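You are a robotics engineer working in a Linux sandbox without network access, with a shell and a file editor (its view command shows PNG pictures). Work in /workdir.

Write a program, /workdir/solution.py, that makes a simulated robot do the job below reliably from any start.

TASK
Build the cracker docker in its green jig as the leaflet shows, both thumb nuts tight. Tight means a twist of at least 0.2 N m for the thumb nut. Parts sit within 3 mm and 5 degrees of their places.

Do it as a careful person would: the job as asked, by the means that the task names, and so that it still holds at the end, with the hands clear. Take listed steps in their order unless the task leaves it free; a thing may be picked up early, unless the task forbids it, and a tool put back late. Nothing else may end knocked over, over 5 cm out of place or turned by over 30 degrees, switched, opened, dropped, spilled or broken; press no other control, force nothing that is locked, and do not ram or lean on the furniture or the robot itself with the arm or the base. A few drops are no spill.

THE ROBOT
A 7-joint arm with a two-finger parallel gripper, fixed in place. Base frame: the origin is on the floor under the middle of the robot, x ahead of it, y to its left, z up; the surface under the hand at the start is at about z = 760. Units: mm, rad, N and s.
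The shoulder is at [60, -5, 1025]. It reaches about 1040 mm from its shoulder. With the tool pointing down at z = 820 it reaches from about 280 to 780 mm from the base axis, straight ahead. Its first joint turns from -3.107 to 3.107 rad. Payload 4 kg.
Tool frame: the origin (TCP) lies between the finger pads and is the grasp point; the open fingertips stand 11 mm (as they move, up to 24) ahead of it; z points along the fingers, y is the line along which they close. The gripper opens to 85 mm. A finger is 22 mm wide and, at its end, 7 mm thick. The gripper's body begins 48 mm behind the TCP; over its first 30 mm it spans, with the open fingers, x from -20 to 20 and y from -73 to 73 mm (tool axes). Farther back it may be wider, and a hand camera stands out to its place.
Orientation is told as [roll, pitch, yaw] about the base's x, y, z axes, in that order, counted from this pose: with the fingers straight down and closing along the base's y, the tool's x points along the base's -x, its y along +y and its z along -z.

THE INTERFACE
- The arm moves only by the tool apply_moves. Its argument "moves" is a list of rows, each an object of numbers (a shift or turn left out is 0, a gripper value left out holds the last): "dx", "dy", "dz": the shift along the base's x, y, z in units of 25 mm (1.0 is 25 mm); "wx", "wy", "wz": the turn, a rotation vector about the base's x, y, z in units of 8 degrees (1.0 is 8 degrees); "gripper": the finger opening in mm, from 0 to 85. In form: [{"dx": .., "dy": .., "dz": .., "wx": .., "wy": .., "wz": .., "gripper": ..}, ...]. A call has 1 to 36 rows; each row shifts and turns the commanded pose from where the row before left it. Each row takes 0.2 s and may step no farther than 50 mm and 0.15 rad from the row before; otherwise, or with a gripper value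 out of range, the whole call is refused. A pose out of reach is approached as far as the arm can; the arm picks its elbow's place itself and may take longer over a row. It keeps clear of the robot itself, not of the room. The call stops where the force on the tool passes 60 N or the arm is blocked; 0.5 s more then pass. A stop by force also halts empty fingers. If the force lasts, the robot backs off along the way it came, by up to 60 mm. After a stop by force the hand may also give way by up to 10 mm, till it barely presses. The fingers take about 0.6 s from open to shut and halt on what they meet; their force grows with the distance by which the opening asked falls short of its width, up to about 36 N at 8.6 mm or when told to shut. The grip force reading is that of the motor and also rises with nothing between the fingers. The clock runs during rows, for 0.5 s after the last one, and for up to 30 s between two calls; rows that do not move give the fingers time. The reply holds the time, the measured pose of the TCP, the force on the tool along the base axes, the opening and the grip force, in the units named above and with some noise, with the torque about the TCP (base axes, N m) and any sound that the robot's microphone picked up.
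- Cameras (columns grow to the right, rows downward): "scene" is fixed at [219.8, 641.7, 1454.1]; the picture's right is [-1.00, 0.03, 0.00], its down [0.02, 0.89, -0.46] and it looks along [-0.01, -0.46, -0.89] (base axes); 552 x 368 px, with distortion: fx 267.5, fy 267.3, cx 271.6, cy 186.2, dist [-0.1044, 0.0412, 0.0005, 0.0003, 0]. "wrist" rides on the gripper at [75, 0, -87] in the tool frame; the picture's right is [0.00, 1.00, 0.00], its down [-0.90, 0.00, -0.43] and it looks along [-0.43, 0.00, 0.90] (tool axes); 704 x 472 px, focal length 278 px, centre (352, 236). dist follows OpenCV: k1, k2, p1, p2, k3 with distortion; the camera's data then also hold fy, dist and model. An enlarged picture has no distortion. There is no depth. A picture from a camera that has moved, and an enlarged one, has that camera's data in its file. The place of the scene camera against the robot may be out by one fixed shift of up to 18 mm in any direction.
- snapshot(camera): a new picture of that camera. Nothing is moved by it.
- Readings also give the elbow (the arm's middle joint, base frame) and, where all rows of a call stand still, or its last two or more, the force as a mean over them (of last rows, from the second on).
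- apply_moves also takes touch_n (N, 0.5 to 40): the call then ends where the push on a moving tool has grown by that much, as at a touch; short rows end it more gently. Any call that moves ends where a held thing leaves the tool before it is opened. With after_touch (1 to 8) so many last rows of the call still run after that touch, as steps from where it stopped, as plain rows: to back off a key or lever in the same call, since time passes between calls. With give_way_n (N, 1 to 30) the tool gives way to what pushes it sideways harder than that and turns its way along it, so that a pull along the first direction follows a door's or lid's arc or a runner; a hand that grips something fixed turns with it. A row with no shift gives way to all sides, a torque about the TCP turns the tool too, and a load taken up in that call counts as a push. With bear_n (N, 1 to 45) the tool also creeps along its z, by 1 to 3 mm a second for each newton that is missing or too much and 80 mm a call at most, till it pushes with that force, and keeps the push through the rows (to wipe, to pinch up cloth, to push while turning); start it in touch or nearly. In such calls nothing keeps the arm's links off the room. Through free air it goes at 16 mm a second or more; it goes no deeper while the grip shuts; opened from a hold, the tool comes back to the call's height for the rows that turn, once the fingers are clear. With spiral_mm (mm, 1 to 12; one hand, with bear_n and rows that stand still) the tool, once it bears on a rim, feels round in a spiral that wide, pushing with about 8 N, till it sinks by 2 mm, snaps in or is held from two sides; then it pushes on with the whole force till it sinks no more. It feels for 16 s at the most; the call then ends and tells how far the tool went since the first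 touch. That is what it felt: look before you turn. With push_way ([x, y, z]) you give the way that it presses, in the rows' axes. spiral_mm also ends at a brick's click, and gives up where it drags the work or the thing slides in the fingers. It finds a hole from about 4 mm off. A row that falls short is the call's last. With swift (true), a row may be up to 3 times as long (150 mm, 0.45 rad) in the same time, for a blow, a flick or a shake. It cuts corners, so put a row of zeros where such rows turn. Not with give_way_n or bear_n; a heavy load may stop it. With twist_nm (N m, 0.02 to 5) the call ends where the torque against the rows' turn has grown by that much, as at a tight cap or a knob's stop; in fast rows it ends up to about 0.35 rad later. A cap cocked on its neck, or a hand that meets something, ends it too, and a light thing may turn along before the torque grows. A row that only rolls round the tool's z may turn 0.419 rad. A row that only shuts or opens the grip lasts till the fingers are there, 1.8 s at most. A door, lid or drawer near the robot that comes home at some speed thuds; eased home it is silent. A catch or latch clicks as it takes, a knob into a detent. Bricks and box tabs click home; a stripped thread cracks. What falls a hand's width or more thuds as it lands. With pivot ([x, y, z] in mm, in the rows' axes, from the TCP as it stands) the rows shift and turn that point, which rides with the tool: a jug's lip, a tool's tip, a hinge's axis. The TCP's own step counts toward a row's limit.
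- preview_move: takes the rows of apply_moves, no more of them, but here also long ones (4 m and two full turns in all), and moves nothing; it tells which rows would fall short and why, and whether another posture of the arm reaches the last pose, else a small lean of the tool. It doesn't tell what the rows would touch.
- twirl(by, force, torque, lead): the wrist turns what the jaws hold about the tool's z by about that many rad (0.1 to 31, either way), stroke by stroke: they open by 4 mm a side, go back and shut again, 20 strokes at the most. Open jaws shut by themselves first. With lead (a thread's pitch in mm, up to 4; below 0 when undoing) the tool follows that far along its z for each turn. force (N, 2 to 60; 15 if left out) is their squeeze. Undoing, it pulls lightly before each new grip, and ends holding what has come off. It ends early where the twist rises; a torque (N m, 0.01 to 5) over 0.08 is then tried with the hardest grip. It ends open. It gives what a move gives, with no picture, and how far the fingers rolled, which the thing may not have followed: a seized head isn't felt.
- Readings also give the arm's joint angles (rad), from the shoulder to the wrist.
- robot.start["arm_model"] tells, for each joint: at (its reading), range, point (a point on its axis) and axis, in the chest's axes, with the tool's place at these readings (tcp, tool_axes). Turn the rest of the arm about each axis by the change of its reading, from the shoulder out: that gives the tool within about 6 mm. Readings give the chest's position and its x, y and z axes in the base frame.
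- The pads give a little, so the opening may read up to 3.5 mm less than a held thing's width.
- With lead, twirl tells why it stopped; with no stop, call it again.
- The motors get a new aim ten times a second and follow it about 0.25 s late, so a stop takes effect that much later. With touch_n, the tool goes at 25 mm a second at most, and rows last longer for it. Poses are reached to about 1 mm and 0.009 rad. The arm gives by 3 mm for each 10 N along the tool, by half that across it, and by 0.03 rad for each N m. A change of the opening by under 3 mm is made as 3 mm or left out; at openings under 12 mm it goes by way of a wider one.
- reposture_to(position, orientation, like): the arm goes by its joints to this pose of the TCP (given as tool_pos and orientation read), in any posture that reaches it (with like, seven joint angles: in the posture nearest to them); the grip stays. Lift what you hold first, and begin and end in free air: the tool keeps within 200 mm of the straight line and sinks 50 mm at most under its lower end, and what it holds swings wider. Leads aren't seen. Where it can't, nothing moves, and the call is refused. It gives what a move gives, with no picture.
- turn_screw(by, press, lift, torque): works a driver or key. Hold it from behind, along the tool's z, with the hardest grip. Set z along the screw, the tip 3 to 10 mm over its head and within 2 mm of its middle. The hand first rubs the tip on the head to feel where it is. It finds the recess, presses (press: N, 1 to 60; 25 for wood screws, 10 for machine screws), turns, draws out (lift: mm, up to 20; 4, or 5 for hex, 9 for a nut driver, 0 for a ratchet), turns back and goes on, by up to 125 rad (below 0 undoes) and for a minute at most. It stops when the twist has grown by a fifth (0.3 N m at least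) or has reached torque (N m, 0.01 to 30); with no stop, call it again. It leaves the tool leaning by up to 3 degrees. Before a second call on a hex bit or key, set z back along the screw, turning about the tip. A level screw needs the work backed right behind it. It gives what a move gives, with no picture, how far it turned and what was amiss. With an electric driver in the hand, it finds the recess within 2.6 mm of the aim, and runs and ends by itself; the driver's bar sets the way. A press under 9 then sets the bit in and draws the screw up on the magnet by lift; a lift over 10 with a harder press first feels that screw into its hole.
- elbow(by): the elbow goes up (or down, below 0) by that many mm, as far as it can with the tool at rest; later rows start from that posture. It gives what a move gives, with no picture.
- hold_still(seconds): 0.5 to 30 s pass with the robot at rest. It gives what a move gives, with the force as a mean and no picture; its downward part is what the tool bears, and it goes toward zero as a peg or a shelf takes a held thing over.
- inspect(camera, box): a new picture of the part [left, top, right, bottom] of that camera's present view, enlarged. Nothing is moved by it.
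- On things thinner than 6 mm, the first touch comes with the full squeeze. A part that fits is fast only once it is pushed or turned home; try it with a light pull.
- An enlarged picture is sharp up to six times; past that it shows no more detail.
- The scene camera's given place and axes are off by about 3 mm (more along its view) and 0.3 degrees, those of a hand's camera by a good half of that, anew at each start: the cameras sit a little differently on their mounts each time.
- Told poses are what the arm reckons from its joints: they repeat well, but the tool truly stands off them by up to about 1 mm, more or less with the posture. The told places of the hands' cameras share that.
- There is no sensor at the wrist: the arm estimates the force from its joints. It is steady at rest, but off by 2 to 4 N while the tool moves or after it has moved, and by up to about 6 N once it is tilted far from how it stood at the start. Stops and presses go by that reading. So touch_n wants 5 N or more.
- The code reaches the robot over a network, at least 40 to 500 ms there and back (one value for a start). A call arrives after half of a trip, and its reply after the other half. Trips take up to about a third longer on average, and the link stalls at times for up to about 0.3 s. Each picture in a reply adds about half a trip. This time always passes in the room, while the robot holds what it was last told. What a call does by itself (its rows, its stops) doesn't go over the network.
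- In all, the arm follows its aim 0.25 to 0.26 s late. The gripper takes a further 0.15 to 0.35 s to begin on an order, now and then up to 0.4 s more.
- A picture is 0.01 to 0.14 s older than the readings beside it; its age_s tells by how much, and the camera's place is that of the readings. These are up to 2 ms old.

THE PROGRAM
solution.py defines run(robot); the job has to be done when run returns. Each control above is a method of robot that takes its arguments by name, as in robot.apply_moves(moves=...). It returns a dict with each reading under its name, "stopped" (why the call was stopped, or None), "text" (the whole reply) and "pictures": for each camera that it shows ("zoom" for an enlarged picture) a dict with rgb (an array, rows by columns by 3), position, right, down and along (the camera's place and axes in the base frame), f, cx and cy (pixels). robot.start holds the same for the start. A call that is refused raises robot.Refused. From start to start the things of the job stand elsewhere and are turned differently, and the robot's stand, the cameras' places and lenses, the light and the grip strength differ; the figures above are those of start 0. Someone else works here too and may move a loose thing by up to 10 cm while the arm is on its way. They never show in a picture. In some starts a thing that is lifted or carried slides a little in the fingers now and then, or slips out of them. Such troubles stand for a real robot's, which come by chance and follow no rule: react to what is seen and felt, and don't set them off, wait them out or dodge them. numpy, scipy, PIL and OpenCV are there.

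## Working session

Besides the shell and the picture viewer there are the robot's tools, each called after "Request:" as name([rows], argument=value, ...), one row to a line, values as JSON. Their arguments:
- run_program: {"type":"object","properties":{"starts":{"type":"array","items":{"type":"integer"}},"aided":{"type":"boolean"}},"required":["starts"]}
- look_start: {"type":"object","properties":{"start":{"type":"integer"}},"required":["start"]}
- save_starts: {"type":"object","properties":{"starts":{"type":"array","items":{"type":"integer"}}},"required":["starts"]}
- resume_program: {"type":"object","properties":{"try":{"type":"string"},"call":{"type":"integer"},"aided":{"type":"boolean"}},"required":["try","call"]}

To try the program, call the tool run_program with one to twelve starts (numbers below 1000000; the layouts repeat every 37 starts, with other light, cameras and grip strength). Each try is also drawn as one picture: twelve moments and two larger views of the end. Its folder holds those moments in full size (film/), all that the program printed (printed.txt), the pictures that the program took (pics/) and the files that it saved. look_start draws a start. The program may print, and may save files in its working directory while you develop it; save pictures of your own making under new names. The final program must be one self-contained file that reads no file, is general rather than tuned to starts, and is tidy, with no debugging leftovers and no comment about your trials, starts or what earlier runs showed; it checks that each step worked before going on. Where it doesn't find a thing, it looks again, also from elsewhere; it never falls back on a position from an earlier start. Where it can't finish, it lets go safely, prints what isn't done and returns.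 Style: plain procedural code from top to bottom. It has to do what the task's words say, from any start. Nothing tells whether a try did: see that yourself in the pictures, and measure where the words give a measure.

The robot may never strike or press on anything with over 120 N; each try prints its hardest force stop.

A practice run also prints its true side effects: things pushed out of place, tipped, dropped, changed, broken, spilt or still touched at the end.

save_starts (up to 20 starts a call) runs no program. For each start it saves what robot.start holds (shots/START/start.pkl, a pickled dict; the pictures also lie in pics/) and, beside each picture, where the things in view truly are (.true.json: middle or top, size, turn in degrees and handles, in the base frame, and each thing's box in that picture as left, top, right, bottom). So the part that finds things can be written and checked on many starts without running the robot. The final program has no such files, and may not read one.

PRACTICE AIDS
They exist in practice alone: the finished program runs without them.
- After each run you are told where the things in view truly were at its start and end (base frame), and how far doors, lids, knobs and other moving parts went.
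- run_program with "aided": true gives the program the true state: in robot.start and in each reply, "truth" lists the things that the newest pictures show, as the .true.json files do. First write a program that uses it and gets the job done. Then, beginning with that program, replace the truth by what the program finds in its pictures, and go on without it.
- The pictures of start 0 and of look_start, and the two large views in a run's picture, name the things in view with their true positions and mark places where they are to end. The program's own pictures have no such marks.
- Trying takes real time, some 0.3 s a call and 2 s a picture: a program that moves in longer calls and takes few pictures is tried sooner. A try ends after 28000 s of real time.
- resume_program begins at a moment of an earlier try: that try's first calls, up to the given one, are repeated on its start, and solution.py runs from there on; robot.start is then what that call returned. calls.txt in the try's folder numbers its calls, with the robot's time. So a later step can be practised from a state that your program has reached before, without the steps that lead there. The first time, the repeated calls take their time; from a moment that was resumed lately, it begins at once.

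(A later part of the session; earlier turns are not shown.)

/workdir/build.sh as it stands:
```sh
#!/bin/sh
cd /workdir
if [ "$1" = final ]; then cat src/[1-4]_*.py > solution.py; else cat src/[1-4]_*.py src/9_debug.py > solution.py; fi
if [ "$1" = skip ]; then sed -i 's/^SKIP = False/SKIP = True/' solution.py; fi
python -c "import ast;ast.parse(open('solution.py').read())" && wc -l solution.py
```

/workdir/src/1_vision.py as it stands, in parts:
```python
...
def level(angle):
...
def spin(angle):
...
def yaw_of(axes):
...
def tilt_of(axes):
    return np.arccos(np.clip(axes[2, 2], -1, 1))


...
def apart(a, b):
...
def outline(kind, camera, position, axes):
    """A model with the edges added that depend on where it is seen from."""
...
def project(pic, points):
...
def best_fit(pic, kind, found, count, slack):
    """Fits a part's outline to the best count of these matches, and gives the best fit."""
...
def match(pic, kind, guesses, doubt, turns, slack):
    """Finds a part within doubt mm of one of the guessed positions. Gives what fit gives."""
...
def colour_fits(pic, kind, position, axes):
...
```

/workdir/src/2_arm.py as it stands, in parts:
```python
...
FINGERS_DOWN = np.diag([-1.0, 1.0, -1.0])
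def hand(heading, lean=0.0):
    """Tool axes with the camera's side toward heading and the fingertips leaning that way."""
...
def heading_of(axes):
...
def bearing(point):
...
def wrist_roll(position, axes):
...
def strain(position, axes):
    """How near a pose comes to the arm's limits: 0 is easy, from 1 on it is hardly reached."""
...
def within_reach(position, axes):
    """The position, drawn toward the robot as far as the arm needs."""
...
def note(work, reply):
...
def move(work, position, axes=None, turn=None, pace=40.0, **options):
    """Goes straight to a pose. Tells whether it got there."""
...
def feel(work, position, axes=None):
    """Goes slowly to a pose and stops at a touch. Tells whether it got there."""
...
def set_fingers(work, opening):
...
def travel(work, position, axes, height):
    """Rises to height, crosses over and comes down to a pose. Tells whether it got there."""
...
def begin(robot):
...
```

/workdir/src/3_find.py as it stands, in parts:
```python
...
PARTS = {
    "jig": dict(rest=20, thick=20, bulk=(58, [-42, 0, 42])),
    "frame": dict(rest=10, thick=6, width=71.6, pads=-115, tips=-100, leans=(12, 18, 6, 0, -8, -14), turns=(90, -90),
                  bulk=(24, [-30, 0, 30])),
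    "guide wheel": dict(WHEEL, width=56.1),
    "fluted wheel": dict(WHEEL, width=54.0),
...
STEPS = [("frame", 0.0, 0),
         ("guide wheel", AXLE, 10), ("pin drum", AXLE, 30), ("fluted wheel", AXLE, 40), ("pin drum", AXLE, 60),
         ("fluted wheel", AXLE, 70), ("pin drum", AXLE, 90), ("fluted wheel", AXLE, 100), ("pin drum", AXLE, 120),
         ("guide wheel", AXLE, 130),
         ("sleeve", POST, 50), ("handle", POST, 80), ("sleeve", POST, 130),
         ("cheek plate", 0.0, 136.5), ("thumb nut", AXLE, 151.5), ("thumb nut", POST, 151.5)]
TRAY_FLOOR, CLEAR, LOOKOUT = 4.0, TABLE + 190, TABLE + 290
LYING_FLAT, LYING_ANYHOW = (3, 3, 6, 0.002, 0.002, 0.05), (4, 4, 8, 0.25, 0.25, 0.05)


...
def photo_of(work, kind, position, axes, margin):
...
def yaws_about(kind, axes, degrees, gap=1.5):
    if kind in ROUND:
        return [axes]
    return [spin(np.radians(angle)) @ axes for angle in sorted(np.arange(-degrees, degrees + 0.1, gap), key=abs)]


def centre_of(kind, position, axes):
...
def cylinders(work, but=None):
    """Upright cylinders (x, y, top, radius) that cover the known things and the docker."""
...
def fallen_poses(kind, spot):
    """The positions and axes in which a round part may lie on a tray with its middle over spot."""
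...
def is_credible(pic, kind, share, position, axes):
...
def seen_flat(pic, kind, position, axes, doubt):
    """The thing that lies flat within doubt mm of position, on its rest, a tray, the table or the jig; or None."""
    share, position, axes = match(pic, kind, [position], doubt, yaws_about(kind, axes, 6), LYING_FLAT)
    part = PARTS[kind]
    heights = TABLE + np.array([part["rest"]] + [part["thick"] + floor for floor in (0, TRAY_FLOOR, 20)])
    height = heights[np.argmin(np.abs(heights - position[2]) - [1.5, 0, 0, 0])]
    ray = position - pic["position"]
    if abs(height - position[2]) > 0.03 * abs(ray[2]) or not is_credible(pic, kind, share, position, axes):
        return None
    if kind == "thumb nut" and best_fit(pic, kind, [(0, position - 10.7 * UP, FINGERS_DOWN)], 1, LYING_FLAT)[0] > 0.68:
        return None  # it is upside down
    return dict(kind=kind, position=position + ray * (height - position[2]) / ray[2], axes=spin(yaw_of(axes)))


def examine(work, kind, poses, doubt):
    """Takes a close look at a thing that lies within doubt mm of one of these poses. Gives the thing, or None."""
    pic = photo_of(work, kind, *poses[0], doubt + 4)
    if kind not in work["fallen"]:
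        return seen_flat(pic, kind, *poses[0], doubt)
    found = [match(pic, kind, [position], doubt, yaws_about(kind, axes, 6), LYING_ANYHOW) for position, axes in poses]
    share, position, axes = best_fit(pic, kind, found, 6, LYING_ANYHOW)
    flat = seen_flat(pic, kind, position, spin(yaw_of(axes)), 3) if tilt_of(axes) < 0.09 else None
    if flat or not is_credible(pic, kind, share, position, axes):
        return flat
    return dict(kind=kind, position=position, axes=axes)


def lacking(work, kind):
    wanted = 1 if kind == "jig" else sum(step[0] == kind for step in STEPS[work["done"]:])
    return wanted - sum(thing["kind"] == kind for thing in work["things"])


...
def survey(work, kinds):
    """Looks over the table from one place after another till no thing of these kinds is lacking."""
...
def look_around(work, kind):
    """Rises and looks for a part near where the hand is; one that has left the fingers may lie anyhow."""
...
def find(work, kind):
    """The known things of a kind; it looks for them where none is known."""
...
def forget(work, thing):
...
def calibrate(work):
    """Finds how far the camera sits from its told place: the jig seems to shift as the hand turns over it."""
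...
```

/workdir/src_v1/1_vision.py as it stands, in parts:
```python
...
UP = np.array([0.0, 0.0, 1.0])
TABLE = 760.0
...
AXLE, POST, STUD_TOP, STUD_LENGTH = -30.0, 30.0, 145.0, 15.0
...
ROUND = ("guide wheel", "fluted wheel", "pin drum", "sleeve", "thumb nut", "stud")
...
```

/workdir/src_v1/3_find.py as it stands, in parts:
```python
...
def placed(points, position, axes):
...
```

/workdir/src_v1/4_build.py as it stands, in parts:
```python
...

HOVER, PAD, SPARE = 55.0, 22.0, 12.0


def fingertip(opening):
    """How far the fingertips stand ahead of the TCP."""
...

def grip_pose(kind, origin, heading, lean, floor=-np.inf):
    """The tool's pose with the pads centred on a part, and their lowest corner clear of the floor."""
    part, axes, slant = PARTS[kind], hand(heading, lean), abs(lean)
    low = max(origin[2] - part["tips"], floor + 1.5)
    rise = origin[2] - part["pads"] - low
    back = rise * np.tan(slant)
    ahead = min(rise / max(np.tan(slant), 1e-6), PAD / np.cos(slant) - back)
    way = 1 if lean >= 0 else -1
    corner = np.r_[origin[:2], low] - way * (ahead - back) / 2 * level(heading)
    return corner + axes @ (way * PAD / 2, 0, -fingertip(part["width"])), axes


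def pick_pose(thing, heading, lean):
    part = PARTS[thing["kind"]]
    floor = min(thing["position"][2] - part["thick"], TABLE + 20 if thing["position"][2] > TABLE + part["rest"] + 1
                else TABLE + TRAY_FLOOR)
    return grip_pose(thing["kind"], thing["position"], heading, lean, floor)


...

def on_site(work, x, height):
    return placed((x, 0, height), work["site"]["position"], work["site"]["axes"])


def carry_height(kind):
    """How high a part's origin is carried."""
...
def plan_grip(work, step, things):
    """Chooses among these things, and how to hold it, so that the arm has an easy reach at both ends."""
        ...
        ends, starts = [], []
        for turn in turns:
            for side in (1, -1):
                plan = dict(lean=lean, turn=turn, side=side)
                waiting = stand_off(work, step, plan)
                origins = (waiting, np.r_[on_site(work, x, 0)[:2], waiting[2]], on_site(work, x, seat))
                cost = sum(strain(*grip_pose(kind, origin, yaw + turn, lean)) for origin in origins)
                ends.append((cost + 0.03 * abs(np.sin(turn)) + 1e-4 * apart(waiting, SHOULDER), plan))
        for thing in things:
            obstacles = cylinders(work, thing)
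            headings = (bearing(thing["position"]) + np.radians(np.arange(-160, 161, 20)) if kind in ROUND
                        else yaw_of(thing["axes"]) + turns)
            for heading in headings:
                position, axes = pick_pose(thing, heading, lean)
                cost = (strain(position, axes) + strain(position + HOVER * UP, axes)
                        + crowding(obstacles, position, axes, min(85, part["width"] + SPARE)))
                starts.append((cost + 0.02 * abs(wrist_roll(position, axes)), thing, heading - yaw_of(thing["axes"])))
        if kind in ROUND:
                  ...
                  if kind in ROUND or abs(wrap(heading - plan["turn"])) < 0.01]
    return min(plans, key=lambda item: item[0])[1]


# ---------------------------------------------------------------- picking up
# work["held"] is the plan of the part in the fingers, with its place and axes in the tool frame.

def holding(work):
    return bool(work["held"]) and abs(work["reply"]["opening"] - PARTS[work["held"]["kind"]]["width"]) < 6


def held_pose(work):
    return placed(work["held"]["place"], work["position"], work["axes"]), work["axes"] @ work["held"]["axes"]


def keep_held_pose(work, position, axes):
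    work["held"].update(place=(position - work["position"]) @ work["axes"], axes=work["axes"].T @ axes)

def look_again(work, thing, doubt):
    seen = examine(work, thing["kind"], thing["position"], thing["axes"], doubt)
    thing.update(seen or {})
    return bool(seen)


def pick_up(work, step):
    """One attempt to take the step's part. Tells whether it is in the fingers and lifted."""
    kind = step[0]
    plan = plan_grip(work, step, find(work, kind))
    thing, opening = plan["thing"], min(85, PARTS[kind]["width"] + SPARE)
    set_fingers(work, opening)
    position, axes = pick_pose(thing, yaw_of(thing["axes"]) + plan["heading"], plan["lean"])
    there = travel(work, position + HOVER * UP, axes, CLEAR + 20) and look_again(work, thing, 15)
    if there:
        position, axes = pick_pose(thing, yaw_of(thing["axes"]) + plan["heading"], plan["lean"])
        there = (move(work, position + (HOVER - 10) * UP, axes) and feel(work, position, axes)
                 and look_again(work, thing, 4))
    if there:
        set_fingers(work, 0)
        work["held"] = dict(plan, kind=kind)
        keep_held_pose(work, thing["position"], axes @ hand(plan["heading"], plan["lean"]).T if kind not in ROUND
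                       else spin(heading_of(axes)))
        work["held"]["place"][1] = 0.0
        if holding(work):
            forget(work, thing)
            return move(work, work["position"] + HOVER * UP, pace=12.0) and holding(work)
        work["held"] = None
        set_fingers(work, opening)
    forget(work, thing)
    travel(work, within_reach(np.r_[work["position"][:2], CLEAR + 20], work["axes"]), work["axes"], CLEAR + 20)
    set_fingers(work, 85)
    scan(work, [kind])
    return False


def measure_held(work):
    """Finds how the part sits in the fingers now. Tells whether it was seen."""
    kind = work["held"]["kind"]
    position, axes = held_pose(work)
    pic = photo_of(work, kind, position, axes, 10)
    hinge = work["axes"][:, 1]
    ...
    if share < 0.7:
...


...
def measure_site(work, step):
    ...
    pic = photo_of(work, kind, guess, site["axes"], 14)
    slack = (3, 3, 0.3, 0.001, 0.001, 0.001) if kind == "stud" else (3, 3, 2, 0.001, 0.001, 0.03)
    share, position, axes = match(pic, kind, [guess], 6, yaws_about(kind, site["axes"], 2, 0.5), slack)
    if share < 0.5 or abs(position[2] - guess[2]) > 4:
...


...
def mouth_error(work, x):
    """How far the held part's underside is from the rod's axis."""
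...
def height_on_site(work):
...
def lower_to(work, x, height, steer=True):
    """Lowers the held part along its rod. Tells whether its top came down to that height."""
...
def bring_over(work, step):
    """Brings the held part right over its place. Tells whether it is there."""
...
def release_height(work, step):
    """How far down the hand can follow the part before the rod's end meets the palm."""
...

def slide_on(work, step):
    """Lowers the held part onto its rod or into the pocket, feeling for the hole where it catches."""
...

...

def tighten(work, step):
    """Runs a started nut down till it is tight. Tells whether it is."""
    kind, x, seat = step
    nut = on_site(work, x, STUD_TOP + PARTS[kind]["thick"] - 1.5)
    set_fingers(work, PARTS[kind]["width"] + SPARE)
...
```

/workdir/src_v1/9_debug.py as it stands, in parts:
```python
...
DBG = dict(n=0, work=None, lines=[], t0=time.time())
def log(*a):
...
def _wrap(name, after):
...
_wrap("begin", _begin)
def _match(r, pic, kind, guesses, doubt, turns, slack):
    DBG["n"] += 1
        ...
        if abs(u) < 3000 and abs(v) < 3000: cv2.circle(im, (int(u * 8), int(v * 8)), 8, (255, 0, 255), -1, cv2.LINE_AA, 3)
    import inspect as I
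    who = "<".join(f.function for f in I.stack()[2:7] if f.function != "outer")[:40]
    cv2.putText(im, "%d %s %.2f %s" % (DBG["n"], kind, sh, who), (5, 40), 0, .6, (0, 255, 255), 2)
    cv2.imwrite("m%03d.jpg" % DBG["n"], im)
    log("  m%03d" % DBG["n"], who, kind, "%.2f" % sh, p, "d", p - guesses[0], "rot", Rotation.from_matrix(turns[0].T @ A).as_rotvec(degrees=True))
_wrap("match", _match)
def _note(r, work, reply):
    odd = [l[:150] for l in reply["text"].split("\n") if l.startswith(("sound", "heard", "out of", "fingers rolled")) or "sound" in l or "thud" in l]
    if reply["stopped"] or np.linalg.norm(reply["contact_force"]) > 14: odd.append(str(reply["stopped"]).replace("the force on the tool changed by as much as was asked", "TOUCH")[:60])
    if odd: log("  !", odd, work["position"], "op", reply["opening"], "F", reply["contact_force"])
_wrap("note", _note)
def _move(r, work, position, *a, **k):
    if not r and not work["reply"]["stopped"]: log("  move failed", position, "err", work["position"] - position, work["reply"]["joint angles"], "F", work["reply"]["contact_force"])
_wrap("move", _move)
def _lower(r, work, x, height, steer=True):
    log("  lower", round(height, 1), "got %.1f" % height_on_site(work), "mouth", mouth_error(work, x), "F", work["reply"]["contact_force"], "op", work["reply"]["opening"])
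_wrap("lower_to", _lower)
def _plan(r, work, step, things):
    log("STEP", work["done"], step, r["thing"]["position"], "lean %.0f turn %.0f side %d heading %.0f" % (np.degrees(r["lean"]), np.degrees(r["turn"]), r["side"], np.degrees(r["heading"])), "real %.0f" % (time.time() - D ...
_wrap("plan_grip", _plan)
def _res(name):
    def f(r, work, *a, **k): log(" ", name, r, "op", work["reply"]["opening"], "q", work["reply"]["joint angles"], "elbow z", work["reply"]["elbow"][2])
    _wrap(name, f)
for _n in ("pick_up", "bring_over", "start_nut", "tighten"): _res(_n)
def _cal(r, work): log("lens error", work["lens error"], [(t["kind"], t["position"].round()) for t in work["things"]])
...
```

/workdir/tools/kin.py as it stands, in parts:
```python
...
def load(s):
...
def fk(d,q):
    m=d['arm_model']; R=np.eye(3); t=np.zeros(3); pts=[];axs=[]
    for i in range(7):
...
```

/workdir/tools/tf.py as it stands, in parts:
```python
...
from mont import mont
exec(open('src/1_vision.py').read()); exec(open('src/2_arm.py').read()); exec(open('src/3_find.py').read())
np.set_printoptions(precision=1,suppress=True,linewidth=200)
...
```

```bash
cd /workdir && cat > tools/sub.py <<'EOF'
def sub(p, pairs):
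    s=open(p).read()
    for a,b in pairs:
        assert s.count(a)==1,(p,a,s.count(a))
        s=s.replace(a,b)
    open(p,'w').write(s)
def between(p, a, b, new):
    s=open(p).read(); i=s.index(a); j=s.index(b,i) if b else len(s)
    open(p,'w').write(s[:i]+new+s[j:])
EOF
python - <<'EOF'
import sys; sys.path.insert(0,'tools')
from sub import *
sub('src/3_find.py',[('''    if kind == "thumb nut" and best_fit(pic, kind, [(0, position - 10.7 * UP, FINGERS_DOWN)], 1, LYING_FLAT)[0] > 0.68:
        return None  # it is upside down
''','')])
between('src/3_find.py','def examine(','def lacking(','''def seen_anyhow(pic, kind, poses, doubt):
    """The thing that lies within doubt mm of one of these poses, at whatever tilt; or None."""
    found = [match(pic, kind, [position], doubt, yaws_about(kind, axes, 6), LYING_ANYHOW) for position, axes in poses]
    share, position, axes = best_fit(pic, kind, found, 6, LYING_ANYHOW)
    thing = dict(kind=kind, position=position, axes=axes) if is_credible(pic, kind, share, position, axes) else None
    return (tilt_of(axes) < 0.09 and seen_flat(pic, kind, position, spin(yaw_of(axes)), 3)) or thing


def examine(work, kind, poses, doubt):
    """Takes a close look at a thing that is expected in one of these poses. Gives the thing, or None."""
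    pic = photo_of(work, kind, *poses[0], doubt + 4)
    thing = seen_anyhow(pic, kind, poses, doubt) if kind in work["fallen"] else seen_flat(pic, kind, *poses[0], doubt)
    if thing and kind == "thumb nut" and tilt_of(thing["axes"]) < TOPPLED:
        upside_down = (0, placed((0, 0, -10.7), thing["position"], thing["axes"]), thing["axes"] * (1, -1, -1))
        share, position, axes = best_fit(pic, kind, [upside_down], 1, LYING_FLAT)
        if share > 0.68:
            work["fallen"].add(kind)
            thing.update(position=position, axes=axes)
    return thing


''')

p='src/4_build.py'
sub(p,[('''HOVER, PAD, SPARE = 55.0, 22.0, 12.0
''','''HOVER, PAD, SPARE = 55.0, 22.0, 12.0
MOST_LEAN = 1.0
'''),
('''def grip_pose(''','''def wide_for(kind):
    return min(85.0, PARTS[kind]["width"] + SPARE)


def grip_pose(''')])
between(p,'def pick_pose(','def on_site(','''def upper_end(thing, heading):
    """The way along a toppled thing's axis that points toward heading."""
    axis = thing["axes"][:, 2]
    return axis if axis @ level(heading) > 0 else -axis


def pick_pose(thing, heading, lean):
    """The tool's pose on a thing. heading and lean count in the thing's axes, unless it has toppled."""
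    kind, origin, part = thing["kind"], thing["position"], PARTS[thing["kind"]]
    tip, underside = fingertip(part["width"]), origin[2] - part["thick"]
    if tilt_of(thing["axes"]) > TOPPLED:
        axes = hand(heading, lean)
        spot = centre_of(kind, origin, thing["axes"]) + (part["thick"] / 2 - part["pads"]) * upper_end(thing, heading)
        position = spot - (tip - 9) * axes[:, 2]
    else:
        floor = underside if underside > TABLE + 18 and not tilt_of(thing["axes"]) else TABLE + TRAY_FLOOR
        position, axes = grip_pose(kind, np.zeros(3), heading, lean, min(underside, floor) - origin[2])
        position, axes = placed(position, origin, thing["axes"]), thing["axes"] @ axes
    if tilt_of(thing["axes"]):
        corners = [(x, y * wide_for(kind) / 2, tip) for x in (-PAD / 2, PAD / 2) for y in (-1, 1)]
        position = position + max(0.0, TABLE + TRAY_FLOOR + 1 - placed(corners, position, axes)[:, 2].min()) * UP
    return position, axes


def crowding(obstacles, position, axes, opening):
    """How near the hand comes to these cylinders and the table: 0 with room to spare, from 1 on it may touch."""
    tip = fingertip(opening)
    finger = [(0, tip), (7, tip), (9, tip - 20), (22, tip - 38), (32, -48), (30, -78)]
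    fingers = [(x * (1 if z > -15 else 1.8), side * (opening / 2 + out), z)
               for x in (-11, 0, 11) for side in (-1, 1) for out, z in finger]
    body = [(x, y, -48) for x in (-20, 20) for y in (-30, -10, 10, 30)]
    body += [(x, y, -85) for x in (-60, 85) for y in (-20, 0, 20)]
    body += [(*46 * level(angle)[:2], z) for angle in np.arange(12) * np.pi / 6 for z in range(-105, -320, -35)]
    points = placed(fingers + body, position, axes)[:, None]
    gaps = np.maximum(np.linalg.norm(points[..., :2] - obstacles[:, :2], axis=2) - obstacles[:, 3],
                      points[..., 2] - obstacles[:, 2])
    return max(0.0, (8 - gaps.min(initial=points[len(fingers):, 0, 2].min() - TABLE - 12)) / 6) ** 2


def pick_cost(work, thing, heading, lean):
    position, axes = pick_pose(thing, heading, lean)
    obstacles = np.vstack([cylinders(work, thing)] + work["snags"])
    return (strain(position, axes) + strain(position + HOVER * UP, axes) + 0.02 * abs(wrist_roll(position, axes))
            + crowding(obstacles, position, axes, wide_for(thing["kind"])) + 25 * axes[2, 1] ** 2)


''')
between(p,'        for thing in things:\n            obstacles','        if kind in ROUND:\n            starts = [min','''        for thing in things:
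            axis = thing["axes"][:, 2]
            first = np.arctan2(axis[1], axis[0]) if tilt_of(thing["axes"]) else bearing(thing["position"])
            headings = first - yaw_of(thing["axes"]) + AROUND if kind in ROUND else turns
            starts += [(pick_cost(work, thing, heading, lean), thing, heading) for heading in headings]
''')
sub(p,[('MOST_LEAN = 1.0\n','MOST_LEAN = 1.0\nAROUND = np.radians(np.arange(-180, 180, 20))\n'),
('''    return min(plans, key=lambda item: item[0])[1]

''','''    return min(plans, key=lambda item: item[0])[1]


def plan_standing_up(work, thing):
    """Chooses a grip on a toppled thing from which more lean turns it upright, or as far that way as can be."""
    axis, plans = thing["axes"][:, 2], []
    ways = AROUND if axis[2] < -0.85 else [0] if thing["kind"] == "thumb nut" else [0, np.pi]
    for heading in np.arctan2(axis[1], axis[0]) + np.array(ways):
        tilt = np.arccos((axis if thing["kind"] == "thumb nut" else upper_end(thing, heading))[2])
        for lean in (-0.56, -0.42, -0.28, -0.14, 0.0):
            cost = pick_cost(work, thing, heading, lean) + max(0.0, lean + tilt - MOST_LEAN) + 0.1 * abs(lean)
            plans.append((cost, dict(thing=thing, heading=heading, lean=lean, stand=min(lean + tilt, MOST_LEAN))))
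    return min(plans, key=lambda item: item[0])[1]

''')])
between(p,'def look_again(','def measure_held(','''def look_again(work, thing, doubt):
    """Measures a known thing anew. Tells whether it still lies as it was thought to."""
    seen = examine(work, thing["kind"], [(thing["position"], thing["axes"])], doubt)
    if not seen or abs(tilt_of(seen["axes"]) - tilt_of(thing["axes"])) > 0.3:
        return False
    thing.update(seen)
    return True


def reach_for(work, plan):
    """Brings the open fingers round the plan's thing. Tells whether they are there and it is between them."""
    thing, opening = plan["thing"], wide_for(plan["thing"]["kind"])
    set_fingers(work, opening)
    position, axes = pick_pose(thing, plan["heading"], plan["lean"])
    if not (travel(work, position + HOVER * UP, axes, CLEAR + 20) and look_again(work, thing, 15)):
        return False
    position, axes = pick_pose(thing, plan["heading"], plan["lean"])
    if not move(work, position + (HOVER - 10) * UP, axes):
        return False
    if not feel(work, position, axes):
        tips = placed([(0, side * (opening / 2 + 3), fingertip(opening) - 6) for side in (-1, 1)], work["position"], axes)
        work["snags"].append(np.c_[tips, (5, 5)])
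        move(work, work["position"] + 2 * UP)
    return np.linalg.norm(work["position"] - position) < 7 and look_again(work, thing, 4)


def take(work, plan):
    """Grips the plan's thing and lifts it. Tells whether it is in the fingers."""
    thing, kind = plan["thing"], plan["thing"]["kind"]
    forget(work, thing)
    if not reach_for(work, plan):
        return False
    set_fingers(work, 0)
    work["held"] = dict(plan, kind=kind)
    if not holding(work):
        set_fingers(work, wide_for(kind))
        return False
    planned = pick_pose(thing, plan["heading"], plan["lean"])[1]
    keep_held_pose(work, thing["position"], planned @ hand(0 if kind in ROUND else plan["heading"], plan["lean"]).T)
    work["held"]["place"][1] = 0.0
    return move(work, work["position"] + HOVER * UP, pace=12.0) and holding(work)


def let_go(work):
    """Opens the fingers and takes the hand straight up."""
    set_fingers(work, wide_for(work["held"]["kind"]))
    work["held"] = None
    feel(work, work["position"] + 15 * UP)
    move(work, np.r_[work["position"][:2], max(work["position"][2], CLEAR + 20)], pace=25.0)


def set_down(work, lean):
    """Sets the held part on a free spot of a tray, with the hand at that lean, and lets go."""
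    kind, obstacles, poses = work["held"]["kind"], cylinders(work), []
    for spot in work["spots"]:
        room = min((apart(spot, other) - other[3] for other in obstacles), default=99) - PARTS[kind]["bulk"][0]
        origin = np.r_[spot[:2], TABLE + TRAY_FLOOR + PARTS[kind]["thick"]]
        for roll in (1.4, -1.4, 0.8, -0.8):
            position, axes = grip_pose(kind, origin, bearing(spot) + roll, lean)
            cost = strain(position, axes) + crowding(obstacles, position, axes, wide_for(kind)) + max(0, 20 - room)
            poses.append((cost + 0.1 / abs(roll) + 2e-4 * apart(spot, work["position"]), position, axes))
    _, position, axes = min(poses, key=lambda pose: pose[0])
    travel(work, position + 35 * UP, axes, CLEAR + 20 + PARTS[kind]["thick"] + PARTS[kind]["pads"] * (kind == "frame") * -1)
    feel(work, position - 15 * UP, axes)
    if holding(work):
        move(work, work["position"] + 1.5 * UP)
    let_go(work)


def pick_up(work, step):
    """One attempt to take the step's part; a toppled one is only stood up. Tells whether it is ready in the fingers."""
    things = find(work, step[0])
    standing = [thing for thing in things if tilt_of(thing["axes"]) <= TOPPLED]
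    if standing:
        return take(work, plan_grip(work, step, standing))
    plan = plan_standing_up(work, things[0])
    take(work, plan)
    if holding(work):
        set_down(work, plan["stand"])
    return False


''')
sub(p,[('''CLEAR + 20 + PARTS[kind]["thick"] + PARTS[kind]["pads"] * (kind == "frame") * -1)''','''CLEAR + 20 + PARTS[kind]["thick"])''')])
between(p,'def slide_on(',None,'''def steer_anew(work, step):
    """Eases a wheel that has caught on the axle's shoulder, and measures it against the stud that shows in its bore."""
    move(work, work["position"] + 3 * UP)
    guess = on_site(work, step[1], STUD_TOP)
    pic = photo_of(work, "stud", guess, work["site"]["axes"], 8)
    share, position, _ = match(pic, "stud", [guess], 2, [work["site"]["axes"]], ON_ITS_LEVEL)
    if share > 0.5 and measure_held(work):
        work["site"]["position"] = work["site"]["position"] + (position - guess) * (1, 1, 0)


def slide_on(work, step):
    """Lowers the held part onto its rod or into the pocket, feeling for the hole where it catches."""
    kind, x, _ = step
    thick, goal = PARTS[kind]["thick"], release_height(work, step)
    tops = [0] if kind == "frame" else [STUD_TOP] if kind == "cheek plate" else [STUD_TOP, STUD_TOP - STUD_LENGTH]
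    down = all(lower_to(work, x, top + thick + 3) for top in tops) and lower_to(work, x, goal)
    if not down and holding(work):
        if x == AXLE and height_on_site(work) < STUD_TOP + thick - 8:
            steer_anew(work, step)
        else:
            move(work, work["position"] + 6 * UP)
            measure_held(work)
        down = lower_to(work, x, height_on_site(work)) and lower_to(work, x, goal)
    if not down and holding(work):
        note(work, work["robot"].apply_moves(moves=[{"dz": 0.0}] * 3, bear_n=8, spiral_mm=4, push_way=[0, 0, -1]))
        if holding(work) and height_on_site(work) > goal + 1:
            lower_to(work, x, goal, False)
    return holding(work) and height_on_site(work) < goal + 3


def press_home(work, step):
    """Pushes the handle the rest of its way down, with a fingertip on each side of the post."""
    _, x, seat = step
    position, axes = on_site(work, x, seat + fingertip(19)), hand(yaw_of(work["site"]["axes"]))
    set_fingers(work, 19)
    if move(work, position + 75 * UP, axes):
        feel(work, position - 0.5 * UP, axes)
    set_fingers(work, wide_for("handle"))
    move(work, position + 95 * UP, pace=15.0)


def is_seated(work, step):
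    """Whether a picture shows the step's part in its place; a second one is taken from the side."""
    kind, x, seat = step
    position, axes = on_site(work, x, seat), work["site"]["axes"]
    for _ in range(2):
        pic = photo_of(work, kind, position, axes, 8)
        share, found, turned = match(pic, kind, [position], 3, yaws_about(kind, axes, 3), (2, 2, 3, 0.02, 0.02, 0.03))
        if share > 0.4 and np.linalg.norm(found - position) < 4 and colour_fits(pic, kind, found, turned):
            return True
        move(work, within_reach(work["position"] + 20 * UP + 30 * work["axes"][:, 1], work["axes"]))
    return False


# ---------------------------------------------------------------- the thumb nuts

def start_nut(work, step):
    """Sets the held nut on its stud and gives it most of a turn, so that it stays when the fingers open."""
    x, landed = step[1], STUD_TOP + PARTS["thumb nut"]["thick"] - 0.5
    lower_to(work, x, landed + 4)
    lower_to(work, x, landed - 1.5)
    if not (holding(work) and measure_held(work)):
        return False
    if np.linalg.norm(mouth_error(work, x)) > 1.6 or abs(height_on_site(work) - landed) > 3:
        return False
    pivot = [float(v) for v in held_pose(work)[0] - work["position"]]
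    note(work, work["robot"].apply_moves(moves=[{"wz": -1.0}] * 33, bear_n=5, push_way=[0, 0, -1], pivot=pivot))
    return holding(work)


def tighten(work, step, height):
    """Runs the nut whose top is about that high on its stud down till it is tight. Tells whether it is."""
    kind, x, seat = step
    nut, stops = on_site(work, x, height), 0
    set_fingers(work, wide_for(kind))
    work["held"] = None
    for _ in range(9):
        pic = photo_of(work, kind, nut, work["site"]["axes"], 8)
        share, nut, _ = match(pic, kind, [nut, nut - 3 * UP], 5, [work["site"]["axes"]], LYING_FLAT)
        if share < 0.5 or apart(nut, on_site(work, x, 0)) > 4 or stops >= 2:
            break
        move(work, *grip_pose(kind, nut, heading_of(work["axes"]), 0.0), pace=5.0)
        reply = note(work, work["robot"].twirl(by=31, force=20, torque=0.4, lead=1.25))
        stops = stops + 1 if "torque" in (reply["stopped"] or "") else 0
    move(work, work["position"] + 40 * UP, pace=15.0)
    return stops >= 2 and share >= 0.5 and nut[2] < on_site(work, x, seat)[2] + 2.5


def check_nut(work, step):
    """Goes back to a nut and makes sure that it is still tight."""
    kind, x, seat = step
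    position, axes = grip_pose(kind, on_site(work, x, seat), bearing(work["site"]["position"]), 0.0)
    if not (travel(work, position + 25 * UP, axes, position[2] + 35) and tighten(work, step, seat + 1)):
        raise RuntimeError("the first thumb nut isn't found tight")


# ---------------------------------------------------------------- the job

def put_on(work, step):
    """Takes the part from over its place down to it and lets go. Tells whether it is in its place."""
    kind = step[0]
    if not (start_nut if kind == "thumb nut" else slide_on)(work, step) and holding(work):
        return False
    if kind == "thumb nut":
        in_place = tighten(work, step, STUD_TOP + PARTS[kind]["thick"] - 1.5)
    else:
        let_go(work)
        if kind == "handle":
            press_home(work, step)
        in_place = is_seated(work, step)
    if not in_place:
        work["fallen"].add(kind)
        survey(work, [kind])
        if lacking(work, kind) > 0:
            raise RuntimeError(f"the {kind} is neither home nor lying about")
    return in_place


def fit_part(work, step):
    """Fetches the step's part and puts it in its place, trying anew where that fails."""
    kind, work["snags"] = step[0], []
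    for _ in range(12):
        if (holding(work) or pick_up(work, step)) and bring_over(work, step) and put_on(work, step):
            return
        if holding(work):
            move(work, work["position"] + (carry_height(kind) - held_pose(work)[0][2]) * UP, pace=10.0)
        else:
            look_around(work, kind)
    raise RuntimeError(f"the {kind} can't be put in its place")


def run(robot):
    work = begin(robot)
    try:
        survey(work, list(PARTS))
        work["spots"] = [thing["position"] for thing in work["things"]
                         if PARTS[thing["kind"]]["rest"] == TRAY_FLOOR + PARTS[thing["kind"]]["thick"]]
        calibrate(work)
        work["site"] = dict(find(work, "jig")[0])
        for step in STEPS:
            fit_part(work, step)
            work["done"] += 1
        check_nut(work, STEPS[-2])
        print("The docker is built and both thumb nuts are tight.")
    except (RuntimeError, robot.Refused) as trouble:
        print(f"Not finished: {trouble}. Parts not fitted:", [step[0] for step in STEPS[work["done"]:]])
        if holding(work):
            set_down(work, work["held"]["lean"])
    move(work, within_reach(np.r_[work["position"][:2], LOOKOUT - 30], work["axes"]))
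''')
sub(p,[('''    slack = (3, 3, 0.3, 0.001, 0.001, 0.001) if kind == "stud" else (3, 3, 2, 0.001, 0.001, 0.03)
''','''    slack = ON_ITS_LEVEL if kind == "stud" else (3, 3, 2, 0.001, 0.001, 0.03)
''')])
sub('src/3_find.py',[('''LYING_FLAT, LYING_ANYHOW = (3, 3, 6, 0.002, 0.002, 0.05), (4, 4, 8, 0.25, 0.25, 0.05)
''','''# Slack for fit, by how much is known of a thing's pose.
ON_ITS_LEVEL = (3, 3, 0.3, 0.001, 0.001, 0.001)
LYING_FLAT = (3, 3, 6, 0.002, 0.002, 0.05)
LYING_ANYHOW = (4, 4, 8, 0.25, 0.25, 0.05)
''')])
EOF
grep -n "def let_go" src/4_build.py; ./build.sh final; awk 'length>120 {print FILENAME": "FNR": "length}' src/[1-4]*.py
```

```text
190:def let_go(work):
1125 solution.py
src/4_build.py: 167: 122
```

```bash
cd /workdir && python - <<'EOF'
import sys; sys.path.insert(0,'tools')
from sub import *
sub('src/1_vision.py',[("    return np.arccos(np.clip(axes[2, 2], -1, 1))\n","    return round(float(np.arccos(np.clip(axes[2, 2], -1, 1))), 3)\n")])
p='src/4_build.py'
sub(p,[('''            axis = thing["axes"][:, 2]
            first = np.arctan2(axis[1], axis[0]) if tilt_of(thing["axes"]) else bearing(thing["position"])
            headings = first - yaw_of(thing["axes"]) + AROUND if kind in ROUND else turns
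''','''            way = (UP if tilt_of(thing["axes"]) else level(bearing(thing["position"]))) @ thing["axes"]
            headings = np.arctan2(way[1], way[0]) + AROUND if kind in ROUND else turns
'''),
('''        tips = placed([(0, side * (opening / 2 + 3), fingertip(opening) - 6) for side in (-1, 1)], work["position"], axes)
        work["snags"].append(np.c_[tips, (5, 5)])
''','''        tips = [(0, side * (opening / 2 + 3), fingertip(opening) - 6) for side in (-1, 1)]
        work["snags"].append(np.c_[placed(tips, work["position"], axes), (5, 5)])
'''),
('''    """Pushes the handle the rest of its way down, with a fingertip on each side of the post."""''',
 '''    """Pushes the handle down with a fingertip on each side of the post. Tells whether it went all the way."""'''),
('''        feel(work, position - 0.5 * UP, axes)
    set_fingers(work, wide_for("handle"))
    move(work, position + 95 * UP, pace=15.0)
''','''        move(work, position - 0.5 * UP, axes, pace=5.0, touch_n=18)
    home = work["position"][2] < position[2] + 3
    move(work, work["position"] + 8 * UP)
    set_fingers(work, wide_for("handle"))
    move(work, position + 95 * UP, pace=15.0)
    return home
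'''),
('''        if kind == "handle":
            press_home(work, step)
        in_place = is_seated(work, step)
''','''        in_place = (kind != "handle" or press_home(work, step)) and is_seated(work, step)
''')])
p='src/9_debug.py'
between(p,'def _match(','def _note(','''import inspect as I
def _draw(pic, kind, sh, p, A, who):
    DBG["n"] += 1
    im = np.ascontiguousarray(pic["rgb"][:, :, ::-1])
    for u, v in project(pic, placed(outline(kind, pic, p, A), p, A)) - .5:
        if abs(u) < 3000 and abs(v) < 3000: cv2.circle(im, (int(u * 8), int(v * 8)), 8, (255, 0, 255), -1, cv2.LINE_AA, 3)
    cv2.putText(im, "%d %s %.2f %s" % (DBG["n"], kind, sh, who), (5, 40), 0, .6, (0, 255, 255), 2)
    cv2.imwrite("m%03d.jpg" % DBG["n"], im)
def _match(r, pic, kind, guesses, doubt, turns, slack):
    if slack == LYING_ANYHOW: return
    sh, p, A = r
    who = "<".join(f.function for f in I.stack()[2:8] if f.function not in ("outer", "seen_flat"))[:40]
    _draw(pic, kind, sh, p, A, who)
    log("  m%03d" % DBG["n"], who, kind, "%.2f" % sh, p, "d", p - guesses[0], "rot", Rotation.from_matrix(turns[0].T @ A).as_rotvec(degrees=True))
_wrap("match", _match)
def _best(r, pic, kind, found, count, slack):
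    if count == 6:
        _draw(pic, kind, *r, "anyhow")
        log("  m%03d" % DBG["n"], "anyhow", kind, "%.2f" % r[0], centre_of(kind, r[1], r[2]), "tilt %.0f" % np.degrees(tilt_of(r[2])), is_credible(pic, kind, *r))
    if count == 1 and r[0] > .6: log("  flipped share %.2f" % r[0])
_wrap("best_fit", _best)
def _stand(r, work, thing): log("STAND", thing["kind"], thing["position"], "tilt %.0f" % np.degrees(tilt_of(thing["axes"])), {k: round(np.degrees(r[k])) for k in ("heading", "lean", "stand")}, "cost %.2f" % pick_cost(work, thing, r["heading"], r["lean"]))
_wrap("plan_standing_up", _stand)
''')
sub(p,[('("pick_up", "bring_over", "start_nut", "tighten")','("take", "set_down", "bring_over", "start_nut", "tighten", "press_home", "steer_anew")'),
('''    def tighten(work, step):
        set_fingers(work, 38); work["held"] = None
        return True
''','''    def tighten(work, step, height):
        set_fingers(work, 38); work["held"] = None
        move(work, work["position"] + 40 * UP, pace=15.0)
        return True
'''),
('''r["thing"]["position"], "lean''','''r["thing"]["position"], "tilt %.0f" % np.degrees(tilt_of(r["thing"]["axes"])), "lean''')])
open('src/8_drop.py','w').write('''

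_take = take
def take(work, plan):
    if "drops" not in DBG:
        DBG["rng"] = rng = np.random.default_rng(int(abs(work["position"][0] * 100)))
        DBG["drops"] = [int(i) for i in rng.choice([1, 3, 5, 7, 9], 2, replace=False)] + [int(rng.choice([2, 4, 6, 8])), 10, 12, int(rng.choice([11, 13])), 14, 14, 15]
    rng, ok = DBG["rng"], _take(work, plan)
    if ok and "stand" not in plan and work["done"] in DBG["drops"]:
        DBG["drops"].remove(work["done"])
        h = rng.choice([55, 55, 95, 135]); kind = work["held"]["kind"]
        rot = Rotation.from_rotvec(rng.normal(0, 0.06, 3) * (1, 1, 0)).as_matrix()
        axes = rot @ work["axes"]
        if kind == "thumb nut" and rng.random() < 0.7: axes = hand(heading_of(axes), 1.0); h = min(h, 95)
        move(work, work["position"] + (h - 55) * UP + np.r_[rng.normal(0, 4, 2), 0], axes)
        set_fingers(work, wide_for(kind)); set_fingers(work, 0)
        log("DROP", kind, h, work["position"])
        return False
    return ok
''')
EOF
./build.sh skip && cat src/8_drop.py >> solution.py && python -m pyflakes solution.py 2>/dev/null | head; python - <<'EOF'
import numpy as np,time
exec(open('/workdir/solution.py').read().split('# ================= debugging')[0])
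np.set_printoptions(precision=1,suppress=True)
work=dict(things=[],snags=[],done=0,site=dict(position=np.array([467,382,770.]),axes=spin(-.78)))
for kind in('sleeve','thumb nut'):
  for P in ((530,210),(640,60)):
    out=[]
    for pos,A in fallen_poses(kind,np.array(P,float))[1::4]+fallen_poses(kind,np.array(P,float))[-1:]:
        th=dict(kind=kind,position=pos,axes=A); pl=plan_standing_up(work,th)
        out.append('%d:%d/%d/%.1f'%(np.degrees(tilt_of(A)),np.degrees(pl['lean']),np.degrees(pl['stand']),pick_cost(work,th,pl['heading'],pl['lean'])))
    print(kind,P,' '.join(out))
for pos,A in fallen_poses('guide wheel',np.array((60,620.)))[::2]:
    t=time.time(); th=dict(kind='guide wheel',position=pos,axes=A); pl=plan_grip(work,STEPS[1],[th]); p,B=pick_pose(th,pl['heading'],pl['lean'])
    print(round(np.degrees(tilt_of(A))),round(np.degrees(pl['lean'])),'world lean %.0f side %.0f cost %.2f'%(np.degrees(np.arccos(-B[2,2])),np.degrees(B[2,1]),pick_cost(work,th,pl['heading'],pl['lean'])),p-pos,'%.1fs'%(time.time()-t))
EOF
```

```text
1191 solution.py
sleeve (530, 210) 85:-32/52/0.0 85:-32/52/0.0 85:-32/52/0.0 85:-32/52/0.0 85:-24/57/0.0 85:-32/52/0.0 85:-32/52/0.0 85:-32/52/0.0 85:-32/52/0.0 85:-32/52/0.0 85:-32/52/0.2 85:-32/52/0.2 85:-32/52/0.0 85:-32/52/0.0
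sleeve (640, 60) 85:-32/52/0.0 85:-32/52/0.0 85:-32/57/0.0 85:-16/57/0.0 85:-16/57/0.0 85:-32/57/0.0 85:-32/52/0.0 85:-32/52/0.0 85:-32/52/0.0 85:-32/52/0.1 85:-16/57/0.0 85:-32/52/0.0 85:-32/52/0.0 85:-32/52/0.0
thumb nut (530, 210) 44:0/43/0.0 44:0/43/0.0 44:0/43/0.0 90:-32/57/0.0 90:-32/57/0.0 90:-32/57/0.1 90:-32/57/0.0 90:-32/57/0.0 90:-32/57/0.6 180:-32/57/0.0 180:-32/57/0.0
thumb nut (640, 60) 44:0/43/0.0 44:0/43/0.0 44:0/43/0.1 90:-32/57/0.0 90:-16/57/0.0 90:-16/57/0.0 90:-32/57/0.0 90:-32/57/0.0 90:-32/57/0.1 180:-32/57/0.0 180:-32/57/0.0
0 30 world lean 30 side 0 cost 0.02 [-1.6 -1.9 14.3] 0.1s
14 30 world lean 44 side 0 cost 0.03 [ 6.9 -4.   6.5] 0.1s
14 30 world lean 16 side -0 cost 0.00 [ 0.  -4.2  9.1] 0.1s
14 30 world lean 44 side -0 cost 0.03 [-6.9 -4.   6.5] 0.1s
27 30 world lean 57 side 0 cost 0.02 [ 5.3 -6.3  2.3] 0.1s
27 30 world lean 3 side 0 cost 0.02 [-2.5 -1.5  8. ] 0.1s
27 30 world lean 3 side 0 cost 0.01 [ 1.  -2.7  8. ] 0.1s
27 30 world lean 3 side -0 cost 0.04 [2.9 0.5 8. ] 0.1s
```

```bash
cd /workdir && python - <<'EOF'
import sys,pickle; sys.path.insert(0,'tools')
from sub import *
sub('src/4_build.py',[('''    return (strain(position, axes) + strain(position + HOVER * UP, axes) + 0.02 * abs(wrist_roll(position, axes))
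            + crowding(obstacles, position, axes, wide_for(thing["kind"])) + 25 * axes[2, 1] ** 2)
''','''    awkward = 0.02 * abs(wrist_roll(position, axes)) + 25 * axes[2, 1] ** 2 + max(0.0, axes[2, 2] + 0.8)
    return (strain(position, axes) + strain(position + HOVER * UP, axes) + awkward
            + crowding(obstacles, position, axes, wide_for(thing["kind"])))
''')])
s=pickle.load(open('shots/0/start.pkl','rb')); print([j['range'] for j in s['arm_model']['joints']] if 'joints' in s['arm_model'] else s['arm_model'])
EOF
./build.sh skip && cat src/8_drop.py >> solution.py
```

```text
{'at': [-0.08308, 0.54629, -0.68731, 1.38492, 0.34523, 1.33448, 2.52759], 'range': [[-3.05433, 3.05433], [-2.19911, 2.19911], [-3.05433, 3.05433], [0.03491, 2.53073], [-3.05433, 3.05433], [-2.04204, 2.04204], [-3.05433, 3.05433]], 'point': [[60.0, 0.0, -128.4], [59.6, -5.4, 0.0], [167.9, -20.8, 179.8], [273.8, -24.6, 361.6], [436.3, 97.2, 314.4], [520.3, 156.6, 289.3], [519.8, 156.6, 121.9]], 'axis': [[0.0, 0.0, 1.0], [0.0829, 0.9966, 0.0], [-0.5177, 0.0431, -0.8545], [-0.4762, 0.8152, 0.3296], [-0.7942, -0.5596, 0.2367], [-0.5758, 0.8176, 0.0008], [0.0026, 0.0008, 1.0]], 'slides': [False, False, False, False, False, False, False], 'tcp': [519.4, 156.5, -20.2], 'tool_axes': [[-1.0, 0.0004, 0.0026], [0.0004, 1.0, -0.0008], [-0.0026, -0.0008, -1.0]]}
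1192 solution.py
```

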